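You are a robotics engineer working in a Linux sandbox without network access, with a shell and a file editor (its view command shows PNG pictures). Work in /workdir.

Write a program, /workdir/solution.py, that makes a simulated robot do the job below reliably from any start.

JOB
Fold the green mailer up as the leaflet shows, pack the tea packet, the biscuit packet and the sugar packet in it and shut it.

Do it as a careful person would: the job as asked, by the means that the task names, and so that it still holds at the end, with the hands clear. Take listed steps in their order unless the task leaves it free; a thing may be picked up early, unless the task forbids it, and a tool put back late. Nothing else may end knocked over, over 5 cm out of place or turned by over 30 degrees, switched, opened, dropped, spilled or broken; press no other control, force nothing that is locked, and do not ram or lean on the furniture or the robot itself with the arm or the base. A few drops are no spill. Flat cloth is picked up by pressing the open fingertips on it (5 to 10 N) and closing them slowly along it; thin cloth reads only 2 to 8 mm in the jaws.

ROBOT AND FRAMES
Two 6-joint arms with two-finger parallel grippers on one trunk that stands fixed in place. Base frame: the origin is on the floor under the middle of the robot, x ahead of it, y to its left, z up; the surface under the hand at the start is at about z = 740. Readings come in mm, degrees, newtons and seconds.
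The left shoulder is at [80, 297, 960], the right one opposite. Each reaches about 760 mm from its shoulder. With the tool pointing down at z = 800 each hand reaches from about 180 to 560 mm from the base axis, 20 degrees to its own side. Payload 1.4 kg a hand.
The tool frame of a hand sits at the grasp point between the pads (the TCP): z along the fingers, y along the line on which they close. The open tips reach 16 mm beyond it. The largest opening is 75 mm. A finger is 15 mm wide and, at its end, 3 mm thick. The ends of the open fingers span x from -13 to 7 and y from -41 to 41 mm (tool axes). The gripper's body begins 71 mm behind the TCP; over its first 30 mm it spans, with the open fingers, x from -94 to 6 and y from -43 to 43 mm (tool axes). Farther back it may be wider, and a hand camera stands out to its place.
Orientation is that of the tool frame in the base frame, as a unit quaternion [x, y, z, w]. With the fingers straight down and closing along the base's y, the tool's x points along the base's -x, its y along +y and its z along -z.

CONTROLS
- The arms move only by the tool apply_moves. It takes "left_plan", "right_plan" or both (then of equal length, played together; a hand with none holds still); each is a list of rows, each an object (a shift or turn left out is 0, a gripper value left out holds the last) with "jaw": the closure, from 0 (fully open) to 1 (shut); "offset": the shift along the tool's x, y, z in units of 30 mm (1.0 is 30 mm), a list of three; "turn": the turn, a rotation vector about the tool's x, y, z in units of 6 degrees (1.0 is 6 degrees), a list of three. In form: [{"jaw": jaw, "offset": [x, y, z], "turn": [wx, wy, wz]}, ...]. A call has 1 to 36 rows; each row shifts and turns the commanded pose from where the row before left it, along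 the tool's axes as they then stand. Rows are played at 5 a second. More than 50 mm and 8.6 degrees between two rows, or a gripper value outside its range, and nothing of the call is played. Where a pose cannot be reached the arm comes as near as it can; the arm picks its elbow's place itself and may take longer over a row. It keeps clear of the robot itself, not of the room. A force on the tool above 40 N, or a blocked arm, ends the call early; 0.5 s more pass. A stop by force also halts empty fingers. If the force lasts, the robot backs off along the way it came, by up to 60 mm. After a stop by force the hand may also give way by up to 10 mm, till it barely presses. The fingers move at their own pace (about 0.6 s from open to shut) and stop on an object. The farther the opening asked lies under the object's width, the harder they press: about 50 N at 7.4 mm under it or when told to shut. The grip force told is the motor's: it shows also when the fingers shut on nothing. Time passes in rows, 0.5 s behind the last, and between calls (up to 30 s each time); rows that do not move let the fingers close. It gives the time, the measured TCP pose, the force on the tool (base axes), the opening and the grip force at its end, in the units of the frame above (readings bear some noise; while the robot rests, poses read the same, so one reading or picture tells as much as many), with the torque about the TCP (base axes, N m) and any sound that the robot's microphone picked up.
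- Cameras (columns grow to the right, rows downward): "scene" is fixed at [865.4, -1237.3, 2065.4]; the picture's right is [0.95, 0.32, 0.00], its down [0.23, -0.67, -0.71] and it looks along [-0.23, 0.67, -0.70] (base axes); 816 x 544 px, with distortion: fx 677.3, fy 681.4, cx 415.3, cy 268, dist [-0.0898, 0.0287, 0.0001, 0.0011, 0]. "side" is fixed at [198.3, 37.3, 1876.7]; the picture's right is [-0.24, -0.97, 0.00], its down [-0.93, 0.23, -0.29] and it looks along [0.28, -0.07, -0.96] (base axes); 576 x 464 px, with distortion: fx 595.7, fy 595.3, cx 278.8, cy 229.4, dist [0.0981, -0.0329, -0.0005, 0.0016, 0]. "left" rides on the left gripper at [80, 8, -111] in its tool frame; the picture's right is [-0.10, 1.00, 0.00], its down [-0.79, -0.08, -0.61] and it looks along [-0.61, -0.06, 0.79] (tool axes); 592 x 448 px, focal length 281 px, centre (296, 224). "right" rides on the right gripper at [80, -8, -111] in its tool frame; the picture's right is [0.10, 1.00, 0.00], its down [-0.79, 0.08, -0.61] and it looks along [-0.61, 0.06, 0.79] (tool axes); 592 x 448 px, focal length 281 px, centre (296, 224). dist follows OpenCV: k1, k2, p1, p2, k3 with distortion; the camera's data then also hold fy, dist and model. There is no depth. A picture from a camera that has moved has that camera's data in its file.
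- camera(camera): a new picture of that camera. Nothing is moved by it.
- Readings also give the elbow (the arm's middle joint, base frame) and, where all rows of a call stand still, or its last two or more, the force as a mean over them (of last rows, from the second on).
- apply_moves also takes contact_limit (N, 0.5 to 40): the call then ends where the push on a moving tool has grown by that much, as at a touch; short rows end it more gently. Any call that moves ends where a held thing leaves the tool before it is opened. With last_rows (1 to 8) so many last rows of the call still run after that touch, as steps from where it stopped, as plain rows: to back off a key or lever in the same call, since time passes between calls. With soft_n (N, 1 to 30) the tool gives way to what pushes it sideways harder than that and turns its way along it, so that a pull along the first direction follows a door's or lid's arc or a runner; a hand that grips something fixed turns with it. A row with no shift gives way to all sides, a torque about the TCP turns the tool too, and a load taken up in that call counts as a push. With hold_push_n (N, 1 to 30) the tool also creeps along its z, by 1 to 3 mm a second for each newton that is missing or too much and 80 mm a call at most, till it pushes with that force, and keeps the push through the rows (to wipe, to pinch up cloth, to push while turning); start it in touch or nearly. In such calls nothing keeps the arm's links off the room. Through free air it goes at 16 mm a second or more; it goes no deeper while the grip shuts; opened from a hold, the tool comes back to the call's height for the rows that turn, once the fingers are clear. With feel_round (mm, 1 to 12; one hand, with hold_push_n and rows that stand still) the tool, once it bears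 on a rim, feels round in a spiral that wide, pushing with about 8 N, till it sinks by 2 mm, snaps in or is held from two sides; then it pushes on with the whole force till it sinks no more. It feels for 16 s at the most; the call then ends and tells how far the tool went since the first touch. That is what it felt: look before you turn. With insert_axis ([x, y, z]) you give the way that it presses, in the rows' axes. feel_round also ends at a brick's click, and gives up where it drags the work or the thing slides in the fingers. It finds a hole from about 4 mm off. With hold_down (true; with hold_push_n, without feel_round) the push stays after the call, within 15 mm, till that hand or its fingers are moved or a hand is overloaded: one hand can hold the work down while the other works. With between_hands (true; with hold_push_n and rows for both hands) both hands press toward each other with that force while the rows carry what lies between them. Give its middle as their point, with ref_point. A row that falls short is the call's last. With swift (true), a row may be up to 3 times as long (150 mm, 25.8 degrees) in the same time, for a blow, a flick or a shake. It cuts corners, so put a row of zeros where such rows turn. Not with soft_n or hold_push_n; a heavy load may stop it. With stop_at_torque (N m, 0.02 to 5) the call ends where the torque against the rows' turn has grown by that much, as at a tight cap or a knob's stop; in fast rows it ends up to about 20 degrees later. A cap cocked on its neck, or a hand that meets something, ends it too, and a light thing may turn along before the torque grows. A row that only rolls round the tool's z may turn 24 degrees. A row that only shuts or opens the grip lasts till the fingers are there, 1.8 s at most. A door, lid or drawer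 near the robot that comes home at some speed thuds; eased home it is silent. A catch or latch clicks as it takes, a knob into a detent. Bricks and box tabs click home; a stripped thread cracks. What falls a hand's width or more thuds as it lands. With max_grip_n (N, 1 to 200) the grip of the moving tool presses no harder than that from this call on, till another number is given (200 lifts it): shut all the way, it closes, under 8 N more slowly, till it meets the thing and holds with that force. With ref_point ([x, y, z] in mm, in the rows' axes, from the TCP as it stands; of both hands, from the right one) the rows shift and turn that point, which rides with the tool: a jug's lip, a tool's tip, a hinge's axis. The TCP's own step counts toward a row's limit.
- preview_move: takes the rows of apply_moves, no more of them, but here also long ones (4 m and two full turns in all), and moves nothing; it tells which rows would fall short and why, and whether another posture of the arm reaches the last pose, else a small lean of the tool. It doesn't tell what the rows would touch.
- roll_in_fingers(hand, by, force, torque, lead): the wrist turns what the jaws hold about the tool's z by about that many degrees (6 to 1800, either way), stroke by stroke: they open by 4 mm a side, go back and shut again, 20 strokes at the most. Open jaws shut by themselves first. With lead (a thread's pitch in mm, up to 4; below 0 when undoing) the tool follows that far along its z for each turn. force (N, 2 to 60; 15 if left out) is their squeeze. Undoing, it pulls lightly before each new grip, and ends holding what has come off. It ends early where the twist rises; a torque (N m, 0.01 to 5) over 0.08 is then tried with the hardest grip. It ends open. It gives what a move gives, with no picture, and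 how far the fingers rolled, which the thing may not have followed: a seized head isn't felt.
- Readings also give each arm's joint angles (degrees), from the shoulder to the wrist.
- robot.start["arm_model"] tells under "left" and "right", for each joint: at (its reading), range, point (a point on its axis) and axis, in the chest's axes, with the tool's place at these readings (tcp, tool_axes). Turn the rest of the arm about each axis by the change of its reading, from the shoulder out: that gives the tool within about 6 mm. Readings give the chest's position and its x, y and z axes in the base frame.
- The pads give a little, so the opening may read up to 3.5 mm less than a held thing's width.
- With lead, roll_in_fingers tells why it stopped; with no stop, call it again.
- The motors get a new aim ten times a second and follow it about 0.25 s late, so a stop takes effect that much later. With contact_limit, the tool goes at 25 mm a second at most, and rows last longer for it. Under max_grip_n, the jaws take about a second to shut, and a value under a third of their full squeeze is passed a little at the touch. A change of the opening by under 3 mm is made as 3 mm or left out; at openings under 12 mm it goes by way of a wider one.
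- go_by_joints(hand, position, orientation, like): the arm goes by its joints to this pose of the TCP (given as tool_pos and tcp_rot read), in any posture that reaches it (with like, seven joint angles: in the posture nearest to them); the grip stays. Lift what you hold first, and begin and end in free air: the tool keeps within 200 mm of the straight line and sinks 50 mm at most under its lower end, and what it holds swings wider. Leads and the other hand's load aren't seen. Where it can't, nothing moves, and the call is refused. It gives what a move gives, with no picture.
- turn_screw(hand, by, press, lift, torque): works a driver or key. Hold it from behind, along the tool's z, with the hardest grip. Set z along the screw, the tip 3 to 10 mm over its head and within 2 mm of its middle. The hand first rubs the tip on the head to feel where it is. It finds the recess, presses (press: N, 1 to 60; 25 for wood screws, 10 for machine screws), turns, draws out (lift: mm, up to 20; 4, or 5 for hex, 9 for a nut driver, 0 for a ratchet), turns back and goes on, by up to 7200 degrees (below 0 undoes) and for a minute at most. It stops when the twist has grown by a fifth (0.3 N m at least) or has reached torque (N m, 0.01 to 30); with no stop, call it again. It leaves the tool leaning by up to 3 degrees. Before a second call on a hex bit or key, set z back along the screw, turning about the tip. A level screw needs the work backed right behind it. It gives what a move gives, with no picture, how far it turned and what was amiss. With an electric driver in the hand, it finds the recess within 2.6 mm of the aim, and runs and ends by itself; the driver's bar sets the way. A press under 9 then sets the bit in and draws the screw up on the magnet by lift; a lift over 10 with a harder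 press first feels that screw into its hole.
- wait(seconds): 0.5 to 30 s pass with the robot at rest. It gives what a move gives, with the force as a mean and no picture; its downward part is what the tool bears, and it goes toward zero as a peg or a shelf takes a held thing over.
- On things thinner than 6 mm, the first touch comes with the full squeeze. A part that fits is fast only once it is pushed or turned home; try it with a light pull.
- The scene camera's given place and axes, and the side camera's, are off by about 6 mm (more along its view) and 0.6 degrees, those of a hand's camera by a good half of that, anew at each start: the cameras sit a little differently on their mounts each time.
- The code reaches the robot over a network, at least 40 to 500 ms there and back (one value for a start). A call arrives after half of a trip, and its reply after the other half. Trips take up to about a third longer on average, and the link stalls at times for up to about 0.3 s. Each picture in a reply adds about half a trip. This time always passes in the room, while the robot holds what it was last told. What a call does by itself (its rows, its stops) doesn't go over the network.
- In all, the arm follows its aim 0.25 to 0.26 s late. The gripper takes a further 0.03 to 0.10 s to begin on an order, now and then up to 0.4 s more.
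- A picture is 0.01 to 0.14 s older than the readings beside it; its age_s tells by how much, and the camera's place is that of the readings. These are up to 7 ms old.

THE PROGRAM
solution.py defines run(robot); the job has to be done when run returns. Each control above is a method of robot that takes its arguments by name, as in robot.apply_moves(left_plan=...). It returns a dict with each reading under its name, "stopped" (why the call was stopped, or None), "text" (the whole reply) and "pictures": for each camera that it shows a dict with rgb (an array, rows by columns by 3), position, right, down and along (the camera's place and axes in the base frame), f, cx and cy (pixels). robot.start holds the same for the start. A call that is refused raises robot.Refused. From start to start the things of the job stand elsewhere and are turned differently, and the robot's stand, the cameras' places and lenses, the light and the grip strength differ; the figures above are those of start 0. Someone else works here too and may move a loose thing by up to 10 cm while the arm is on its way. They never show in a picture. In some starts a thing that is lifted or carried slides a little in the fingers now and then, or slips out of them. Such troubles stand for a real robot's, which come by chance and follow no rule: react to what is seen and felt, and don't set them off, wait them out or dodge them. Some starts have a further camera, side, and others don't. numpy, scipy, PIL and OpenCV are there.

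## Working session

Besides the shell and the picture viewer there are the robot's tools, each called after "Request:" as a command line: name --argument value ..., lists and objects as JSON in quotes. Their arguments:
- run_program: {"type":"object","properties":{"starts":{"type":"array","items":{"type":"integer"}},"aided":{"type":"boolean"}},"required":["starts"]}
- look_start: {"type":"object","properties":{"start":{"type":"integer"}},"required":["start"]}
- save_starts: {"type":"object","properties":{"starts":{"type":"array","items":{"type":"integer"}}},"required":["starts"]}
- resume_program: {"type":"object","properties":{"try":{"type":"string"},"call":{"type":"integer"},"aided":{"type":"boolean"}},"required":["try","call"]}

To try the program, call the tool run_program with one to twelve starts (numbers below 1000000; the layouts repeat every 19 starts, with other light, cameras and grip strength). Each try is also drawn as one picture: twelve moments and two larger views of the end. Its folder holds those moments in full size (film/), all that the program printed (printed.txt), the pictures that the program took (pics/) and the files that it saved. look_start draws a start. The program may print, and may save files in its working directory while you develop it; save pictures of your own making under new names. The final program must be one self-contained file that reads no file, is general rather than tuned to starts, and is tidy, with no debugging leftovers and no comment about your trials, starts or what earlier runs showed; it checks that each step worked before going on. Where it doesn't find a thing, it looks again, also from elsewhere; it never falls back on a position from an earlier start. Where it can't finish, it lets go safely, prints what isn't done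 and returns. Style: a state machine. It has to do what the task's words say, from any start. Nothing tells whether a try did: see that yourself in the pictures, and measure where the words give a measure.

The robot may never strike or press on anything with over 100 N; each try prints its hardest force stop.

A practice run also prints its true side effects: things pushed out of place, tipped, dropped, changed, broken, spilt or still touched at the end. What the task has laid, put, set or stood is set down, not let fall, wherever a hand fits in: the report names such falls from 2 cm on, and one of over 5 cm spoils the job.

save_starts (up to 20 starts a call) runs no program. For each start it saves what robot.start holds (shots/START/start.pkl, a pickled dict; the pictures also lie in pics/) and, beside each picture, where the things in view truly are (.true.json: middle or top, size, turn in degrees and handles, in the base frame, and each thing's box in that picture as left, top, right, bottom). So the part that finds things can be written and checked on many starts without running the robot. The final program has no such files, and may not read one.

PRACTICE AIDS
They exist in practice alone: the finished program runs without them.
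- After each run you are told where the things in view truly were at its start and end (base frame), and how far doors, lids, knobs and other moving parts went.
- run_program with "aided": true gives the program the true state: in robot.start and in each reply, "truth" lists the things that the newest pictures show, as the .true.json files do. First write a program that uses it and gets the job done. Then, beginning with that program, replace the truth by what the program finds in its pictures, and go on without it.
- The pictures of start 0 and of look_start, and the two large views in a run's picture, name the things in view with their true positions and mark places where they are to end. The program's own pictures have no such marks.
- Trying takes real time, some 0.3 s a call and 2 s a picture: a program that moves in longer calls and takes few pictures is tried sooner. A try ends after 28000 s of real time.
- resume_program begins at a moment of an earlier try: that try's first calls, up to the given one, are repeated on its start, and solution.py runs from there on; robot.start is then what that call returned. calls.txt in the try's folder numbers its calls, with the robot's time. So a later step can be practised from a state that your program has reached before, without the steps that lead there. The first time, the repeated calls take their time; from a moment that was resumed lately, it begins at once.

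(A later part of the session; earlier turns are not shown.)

```bash
cd /workdir; cat dev/bot.py; cat dev/model.py | head -60; cat dev/out.sh; cat dev/mont.py; cat solution.py
```

```text
import numpy as np, pickle, re, glob
from collections import namedtuple
from kin import *
np.set_printoptions(precision=1,suppress=True,linewidth=200)
GIVE=np.degrees(1/np.array([80,80,80,20,17,10.]))
FLEX=np.array([0,0,.05,.5,.3,.8])
STICK=np.array([.38,.35,.3,.6,.65,.6]); RUB=np.array([.115,.115,.115,.4,.8,.8])
SLOW=np.array([0,0,0,.6,.1,.3])
TIP=np.array([0.5,0,15.])
DRY=[]; LOG=[]
Aim=namedtuple('Aim','p R w force')
def cs(a): return np.cos(np.radians(a))
def sn(a): return np.sin(np.radians(a))
def rv(Ra,Rb): return Rot.from_matrix(Ra.T@Rb).as_rotvec()
def ang(Ra,Rb): return np.degrees(np.linalg.norm(rv(Ra,Rb)))
def blend(a,b,u):
    R=a.R@rotv(rv(a.R,b.R)*u)
    return Aim((1-u)*(a.p+a.R@TIP)+u*(b.p+b.R@TIP)-R@TIP,R,a.w+(b.w-a.w)*u,a.force+(b.force-a.force)*u)
def tool(tilt,az,roll): return rz(az)@ry(tilt)@rz(roll)@np.diag([1.,-1,-1])
def weights(hand,q):
    p,R,pts,B=fk(hand,q,True); axes=[np.array([0,0,-SIDE[hand]]),B[:,1],B[:,1],B[:,1],-SIDE[hand]*B[:,0],-SIDE[hand]*R[:,2]]
    piv=[pts[0],pts[0],pts[1],pts[2],pts[3],pts[3]]
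    parts=[(1.0,p+R@[-30,0,-110],5),(1.2,(pts[0]+pts[1])/2,1),(.8,(pts[1]+pts[2])/2,2),(.5,pts[2],2),(.4,pts[3],3)]
    return np.array([[m*.0098*(j<=k)*((c-o)[0]*a[1]-(c-o)[1]*a[0]) for j,(o,a) in enumerate(zip(piv,axes))] for m,c,k in parts])
def sag(hand,q): return FLEX*weights(hand,q)[0]
def friction(hand,q,torque,lead):
    g=weights(hand,q).sum(0)
    return lead*(STICK+RUB*np.abs(g-torque))+np.array([0,.2-.03*g[1],-.1,0,0,0])
def clearance(o,w=0,pad=0,toward=(0,0,-1)):
    R=tool(*o) if len(np.shape(o))==1 else o
    ys=(0,2*pad) if pad and w>5 else (-w/2-2,w/2+2)
    return max(R@[x-TIP[0],y,16-TIP[2]]@toward for x in (-4.5,6.5) for y in ys)
class Halt(Exception): pass
class Frame:
    def __init__(s,c,B): s.c,s.B=np.array(c,float),B
    def aim(s,hand,xyz,o,w=0,force=(0,0,0),pad=0):
        m=-SIDE[hand]; M=np.diag([m,1.,1]); R=s.B@M@(tool(*o) if len(np.shape(o))==1 else o)@np.diag([1.,m,1])
        return Aim(s.c+s.B@M@np.asarray(xyz,float)-R@(TIP+[0,m*pad*w/2,0]),R,w,s.B@M@np.asarray(force,float))
    def of(s,hand,a,pad=0):
        m=-SIDE[hand]; return s.B.T@(a.p+a.R@(TIP+[0,m*pad*a.w/2,0])-s.c)*[m,1,1]
class Arm:
    def __init__(s,hand,r):
        s.hand=hand; s.offset=np.zeros(6); s.lead=np.zeros(6); s.read(r)
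        s.sent=Aim(*pose(r,hand),r[hand+'_grip_width'],np.zeros(3)); s.goal=s.here()
    def read(s,r): s.q=q6(r,s.hand); s.w=r[s.hand+'_grip_width']; s.F=np.array(r[s.hand+'_force']); s.raw=pose(r,s.hand)
    def here(s,force=np.zeros(3)):
        q=s.q+s.offset+sag(s.hand,s.q)-FLEX*(jac(s.hand,s.q,TIP)[:3].T@force)
        return Aim(*fk(s.hand,q),s.w,np.array(force,float))
    def plan(s,a):
        q,margin=ik(s.hand,a.p,a.R)
        if margin<0 and not DRY: print('IK!',s.hand,round(margin),q)
        torque=jac(s.hand,q,TIP)[:3].T@a.force
        return q-s.offset-sag(s.hand,q)+FLEX*torque,torque
    def commands(s,start,path):
        out=[]; last,load=s.plan(start)
        if not start.force.any(): last=s.q
        for k,a in enumerate(path):
            q,torque=s.plan(a); change=q-last+.1*GIVE*(torque-load)
            moves=np.abs(change)>.08; s.lead=np.where(moves,np.sign(change),s.lead)
            extra=friction(s.hand,q,torque,s.lead)
            rows=[np.where(moves,last,q)+GIVE*load]*(k==0)+[q+GIVE*torque+SLOW*(q-last)]+[q+GIVE*torque]*(k==len(path)-1)
            out+=[Aim(*fk(s.hand,np.clip(x+extra,LO+.5,HI-.5)),a.w,a.force) for x in rows]
            last=np.where(moves,q,last); load=np.where(moves,torque,load)
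        return out
class Bot:
    def __init__(s,robot,state=None):
        s.robot=robot; s.r=robot.start; s.truth=robot.start.get('truth'); s.n=0; s.mem={}; s.quiet=False; s.ang={}
        s.arm={h:Arm(h,s.r) for h in SIDE}
        s.arm['left'].offset=np.array([.72,-.2,-.2,-.35,1.7,-.25]); s.arm['right'].offset=np.array([.25,.8,-.7,.7,1.55,-.7])
        for a in s.arm.values(): a.goal=a.here()
        if state: s.__dict__.update(pickle.load(open(glob.glob(f'/workdir/runs/{state[0]}*/state_{state[1]}.pkl')[0],'rb')))
        s.take(s.truth)
    def save(s,name):
        pickle.dump(dict(arm=s.arm,n=s.n,mem=s.mem,ang=s.ang,box=s.box,raw=s.raw),open(f'state_{name}.pkl','wb')); pickle.dump(LOG,open('log.pkl','wb')); print('SAVED',name,'call',s.n)
    def take(s,truth):
        s.seen=[]
        for t in truth or []:
            if t['name']=='green mailer': s.box=Frame([*t['centre'][:2],740],rz(t['yaw'])); s.raw=(t['centre'],t['yaw'],t['tilt'])
            elif 'packet' in t['name'] and 'size' in t and 'centre' in t: s.mem[t['name'].split()[0]]=(np.array(t['centre']),t['yaw'],t['size'])
            elif 'now' in t:
                w=t['name'].split()[2:]; side={'left':'L','right':'R'}.get(w[0],''); w=' '.join(w[1:] if side else w)
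                n={'front wall':'front','back wall':'back','lid':'lid','front ear':'fear','back ear':'bear','outer wall':'outer','inner wall':'inner','wall top':'top','lid wing':'wing'}.get(w,'tuck')+side
                s.ang[n]=t['now']; s.seen.append(n)
    def got(s,r):
        s.r=r; s.n+=1; s.take(r.get('truth')); s.clicks=getattr(s,'clicks',0)+r['text'].count('click')
        for a in s.arm.values(): a.read(r)
    def move(s,step=25,turn=6,hold=0,tag='',opts={},again=1,**ways):
        seq={}; paths={}
        for h,way in ways.items():
            arm=s.arm[h]; path=[]; start=arm.goal
            for b in ([way] if isinstance(way,Aim) else way):
                a=arm.goal; n=max(1,int(np.ceil(max(np.linalg.norm(b.p+b.R@TIP-a.p-a.R@TIP)/step,ang(a.R,b.R)/turn,np.linalg.norm(b.force-a.force)/6))))
                path+=[blend(a,b,k/n) for k in range(1,n+1)]; arm.goal=b
            seq[h]=arm.commands(start,path); paths[h]=path
        n=max(map(len,seq.values()))+hold; rows={h:[] for h in seq}; prev={h:s.arm[h].sent for h in seq}
        for k in range(n):
            nxt={h:v[min(k,len(v)-1)] for h,v in seq.items()}
            m=max(1,*(int(np.ceil(max(np.linalg.norm(nxt[h].p-prev[h].p)/48,ang(nxt[h].R,prev[h].R)/8.4))) for h in seq))
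            for h in seq: rows[h]+=[blend(prev[h],nxt[h],(i+1)/m) for i in range(m)]
            prev=nxt
        if s.check(rows,paths,tag): return s.r
        for i in range(0,len(rows[h]),36):
            args={}; chain={h:[s.arm[h].sent]+rows[h][i:i+36] for h in rows}
            for h,c in chain.items():
                args[h+'_plan']=[{'offset':(a.R.T@(b.p-a.p)/30).tolist(),'turn':(np.degrees(rv(a.R,b.R))/6).tolist(),'jaw':float(np.clip(1-b.w/75,0,1))} for a,b in zip(c,c[1:])]; s.arm[h].sent=c[-1]
            s.got(s.robot.apply_moves(**args,**opts))
            extra=[l for l in s.r['text'].split('\n') if not re.match(r'(stops so far|t:|left_|right_|chest|left joints|right joints)',l)]
            if extra: print('  !',' | '.join(extra)[:150])
            lost=[h for h in SIDE if h+' hand out of reach' in s.r['text']]
            why=s.r['stopped']
            if why or lost:
                for h in SIDE: a=s.arm[h]; print('  halt',h,s.box.of(h,a.here()),s.box.B.T@a.F,s.r[h+'_torque'],a.w)
                held={h:a.goal for h,a in s.arm.items() if h not in ways}
                for h in (SIDE if why else lost): s.resync(h)
                if not(again and why and ('passed its limit' in why or 'left the tool' in why)): raise Halt(why or 'out of reach')
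                if held: s.move(again=0,**held)
                rest={h:p[int(np.argmin([np.linalg.norm(a.p-s.arm[h].goal.p) for a in p])):] for h,p in paths.items()}
                return s.move(step,turn,hold,tag,opts,again-1,**rest)
        for h in ways:
            a=s.arm[h]
            if not a.goal.force.any() and not DRY: LOG.append((s.n,h,tag,a.plan(a.goal)[0],a.q.copy(),a.lead.copy(),ik(h,*a.sent[:2])[0]))
        if tag:
            for h in ways:
                a=s.arm[h]; t=a.here(a.goal.force); m=[-SIDE[h],1,1]
                print(f'{s.n} {tag} {h[0]} at{s.box.of(h,t)} e{s.box.of(h,t)-s.box.of(h,a.goal._replace(w=t.w))} F{s.box.B.T@a.F*m} w{a.w:.0f}',end=' ')
            s.angles()
        return s.r
    def settle(s,hs,within=2.0):
        for h in ([hs] if isinstance(hs,str) else hs):
            a=s.arm[h]
            for _ in range(3):
                t=a.here(a.goal.force); e=t.p+t.R@TIP-a.goal.p-a.goal.R@TIP
                if DRY or not within<np.linalg.norm(e)<20: break
                dq=a.plan(a.goal)[0]-a.q; cmd=ik(h,*a.sent[:2])[0]; act=np.abs(dq)>.12; turn=act&(np.sign(dq)!=a.lead)
                print('   settle',h[0],e)
                full=np.abs(friction(h,a.q,0,np.sign(dq))); cmd=np.where(turn,a.q+dq+np.sign(dq)*np.clip(np.abs(cmd-a.q),.6*full,full),cmd+act*dq); a.lead=np.where(act,np.sign(dq),a.lead)
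                b=Aim(*fk(h,cmd),a.sent.w,a.sent.force); row={'offset':(a.sent.R.T@(b.p-a.sent.p)/30).tolist(),'turn':(np.degrees(rv(a.sent.R,b.R))/6).tolist()}
                s.got(s.robot.apply_moves(**{h+'_plan':[row]})); a.sent=b
    def resync(s,h):
        arm=s.arm[h]; p,R=arm.raw; p=p+[0,0,4]
        try: s.got(s.robot.go_by_joints(hand=h,position=p.tolist(),orientation=Rot.from_matrix(R).as_quat().tolist()))
        except s.robot.Refused as e: print('refused',e); p,R=arm.raw
        arm.sent=Aim(p,R,arm.sent.w,np.zeros(3)); arm.goal=arm.here()._replace(w=arm.sent.w); arm.lead*=0
    def check(s,rows,paths,tag): return False
    def angles(s): print('|',*s.raw,' '.join(f'{k}{"" if k in s.seen else "?"}={v:.0f}' for k,v in s.ang.items() if abs(v)>1 and abs(v-s.mem.get('last',{}).get(k,0))>.7)); s.mem['last']={k:(v if abs(v-s.mem.get('last',{}).get(k,0))>.7 else s.mem.get('last',{}).get(k,0)) for k,v in s.ang.items()}
    def pic(s,cam,name=None):
        r=s.robot.camera(camera=cam); s.n+=1; s.take(r.get('truth')); p=r['pictures'][cam]
        if name: pickle.dump(dict(pic=p,r={k:v for k,v in s.r.items() if k!='pictures'},ang=s.ang,seen=s.seen,raw=s.raw,force={h:a.goal.force for h,a in s.arm.items()}),open(f'{name}.pkl','wb'))
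        return p
    def wait(s,t=0.5): s.got(s.robot.wait(seconds=t))
import numpy as np, cv2
from kin import *
TABLE=740.0; CARD=3.0
def _panels():
    def full(half): return half+[(-x,y) for x,y in half[::-1]]
    P={'base':(None,None,None,full([(93.3,-59),(93.3,59)])),
       'front':('base',(0,-59),(-1,0),full([(90,-131),(90,-59)])),
       'back':('base',(0,59),(1,0),full([(90,59),(90,132)])),
       'lid':('back',(0,132),(1,0),full([(82,132),(82,246.5)])),
       'tuck':('lid',(0,246.5),(1,0),full([(77,246.5),(77,294),(75.5,301.5),(71,308),(64.5,312.5),(57,314)]))}
    for s,n in ((1,'R'),(-1,'L')):
        def m(pts): return [(s*x,y) for x,y in pts][::s]
        ax=(0,-s)
        P['outer'+n]=('base',(s*93.3,0),ax,m([(93.3,-60),(166.5,-60),(166.5,60),(93.3,60)]))
        P['top'+n]=('outer'+n,(s*166.5,0),ax,m([(166.5,-56),(173,-56),(173,56),(166.5,56)]))
        P['inner'+n]=('top'+n,(s*173,0),ax,m([(173,-56),(245,-53.5),(245,53.5),(173,56)]))
        P['fear'+n]=('front',(s*90,0),ax,m([(90,-129),(119.5,-128),(144,-114.5),(144,-68),(139,-63),(90,-62.5)]))
        P['bear'+n]=('back',(s*90,0),ax,m([(90,62.5),(139,63),(144,68),(144,114.5),(119.5,128),(90,129)]))
        P['wing'+n]=('lid',(s*82,0),ax,m([(82,135),(92,137),(101,140.5),(112,146.5),(122,154),(131,163.5),(146,183),(146,217.5),(82,240)]))
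    return P
PANELS=_panels()
def frames(angles):
    F={'base':(np.eye(3),np.zeros(3))}
    for n,(par,piv,ax,_) in PANELS.items():
        if par:
            R0,t0=F[par]; a=angles.get(n,0.0)
            if a==0: F[n]=(R0,t0); continue
            R=cv2.Rodrigues(np.radians(a)*np.array([*ax,0.]))[0]; c=np.array([*piv,CARD/2])
            F[n]=(R0@R,R0@(c-R@c)+t0)
    return F
def proj(cam,P):
    P=np.asarray(P,float); d=P-np.asarray(cam['position'])
    x=d@np.asarray(cam['right']);y=d@np.asarray(cam['down']);z=np.maximum(d@np.asarray(cam['along']),1e-3)
    x=x/z;y=y/z
    if cam.get('dist') is not None:
        k1,k2,p1,p2,k3=cam['dist']; r2=np.minimum(x*x+y*y,1.0); g=1+k1*r2+k2*r2*r2+k3*r2**3
        x,y=x*g+2*p1*x*y+p2*(r2+2*x*x), y*g+p1*(r2+2*y*y)+2*p2*x*y
    return np.stack([cam['f']*x+cam['cx'],cam.get('fy',cam['f'])*y+cam['cy']],-1)
def inside(poly,pts,margin=0.0):
    poly=np.asarray(poly,float); e=np.roll(poly,-1,0)-poly; n=np.stack([e[:,1],-e[:,0]],1)/np.linalg.norm(e,axis=1)[:,None]
    return ((pts@n.T-(poly*n).sum(1))<margin).all(-1)
def outline(step=4.0):
    pts,nor,own=[],[],[]
    for n,(_,_,_,poly) in PANELS.items():
        poly=np.array(poly,float)
        for a,b in zip(poly,np.roll(poly,-1,0)):
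            L=np.linalg.norm(b-a); k=max(1,int(L/step)); out=np.array([b[1]-a[1],a[0]-b[0]])/L
            for u in (np.arange(k)+.5)/k: pts.append(a+(b-a)*u); nor.append(out); own.append(n)
    pts,nor,own=np.array(pts),np.array(nor),np.array(own)
    cover=lambda d:np.any([inside(p[3],pts+d*nor) for p in PANELS.values()],0)
    return pts,nor,own,~cover(0.4),~cover(0.4)&~cover(2)&~cover(5)
def sample(img,uv): return cv2.remap(img,uv[...,0].astype(np.float32),uv[...,1].astype(np.float32),cv2.INTER_LINEAR,borderMode=cv2.BORDER_REPLICATE)
PTS,NOR,OWN,CUT,FREE=outline()
def fit_flat(cam,c,B,reach=(14,8,4,3,2,2),prior=(30,30,30,.1,.1,.2)):
    im=cv2.GaussianBlur(cam['rgb'].astype(np.float32),(0,0),0.7); G=im[...,1]-im[...,0]; S=im.sum(2)+30; h,w=G.shape
    P=np.c_[PTS[FREE],np.full(FREE.sum(),CARD)]; N=np.c_[NOR[FREE],np.zeros(FREE.sum())]
    x=np.zeros(6); W=lambda x,P:(P@rotv(x[3:]).T+x[:3])@B.T+c
    for r in reach:
        uv=proj(cam,W(x,P)); t=proj(cam,W(x,P+np.cross([0,0,1],N)))-uv; n=np.stack([t[:,1],-t[:,0]],1); n/=np.linalg.norm(n,axis=1)[:,None]+1e-9
        n*=np.sign(((proj(cam,W(x,P+N))-uv)*n).sum(1))[:,None]
#!/bin/bash
cut -c1-${W:-230} $(ls -d /workdir/runs/* | tail -1)/printed.txt | head -${1:-60}
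import sys,pickle,glob,os,numpy as np
from PIL import Image,ImageDraw
def mont(run,names,cols=3,out='/workdir/tmp/a.png',sc=1.0):
    ims=[]
    for n in names:
        n,*crop=n.split(':')
        f=f'{run}/{n}.pkl'
        im=Image.fromarray(pickle.load(open(f,'rb'))['pic']['rgb']) if os.path.exists(f) else Image.open(glob.glob(f'{run}/pics/{n}*.png')[0])
        if crop: im=im.crop(tuple(map(int,crop[0].split(','))))
        k=min(592*sc/im.width,448*sc/im.height); im=im.resize((int(im.width*k),int(im.height*k)),Image.BICUBIC)
        ImageDraw.Draw(im).text((4,4),n,fill=(255,0,0),font_size=16); ims.append(im)
    w,h=int(592*sc),int(448*sc); cols=min(cols,len(ims))
    W=Image.new('RGB',(w*cols,h*((len(ims)+cols-1)//cols)))
    for i,im in enumerate(ims): W.paste(im,(i%cols*w,i//cols*h))
    W.save(out)
if __name__=='__main__':
    run=sys.argv[1]; run=sorted(glob.glob('/workdir/runs/*'))[-1] if run=='.' else glob.glob(f'/workdir/runs/{run}*')[0]
    mont(run,sys.argv[2:],cols=int(os.environ.get('C',3)),sc=float(os.environ.get('S',1)))
import sys; sys.path.insert(0,'/workdir/dev')
from steps import *
def run(robot):
    b=Bot(robot,('065','w'))
    tuck(b); b.save('t'); close(b)
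```

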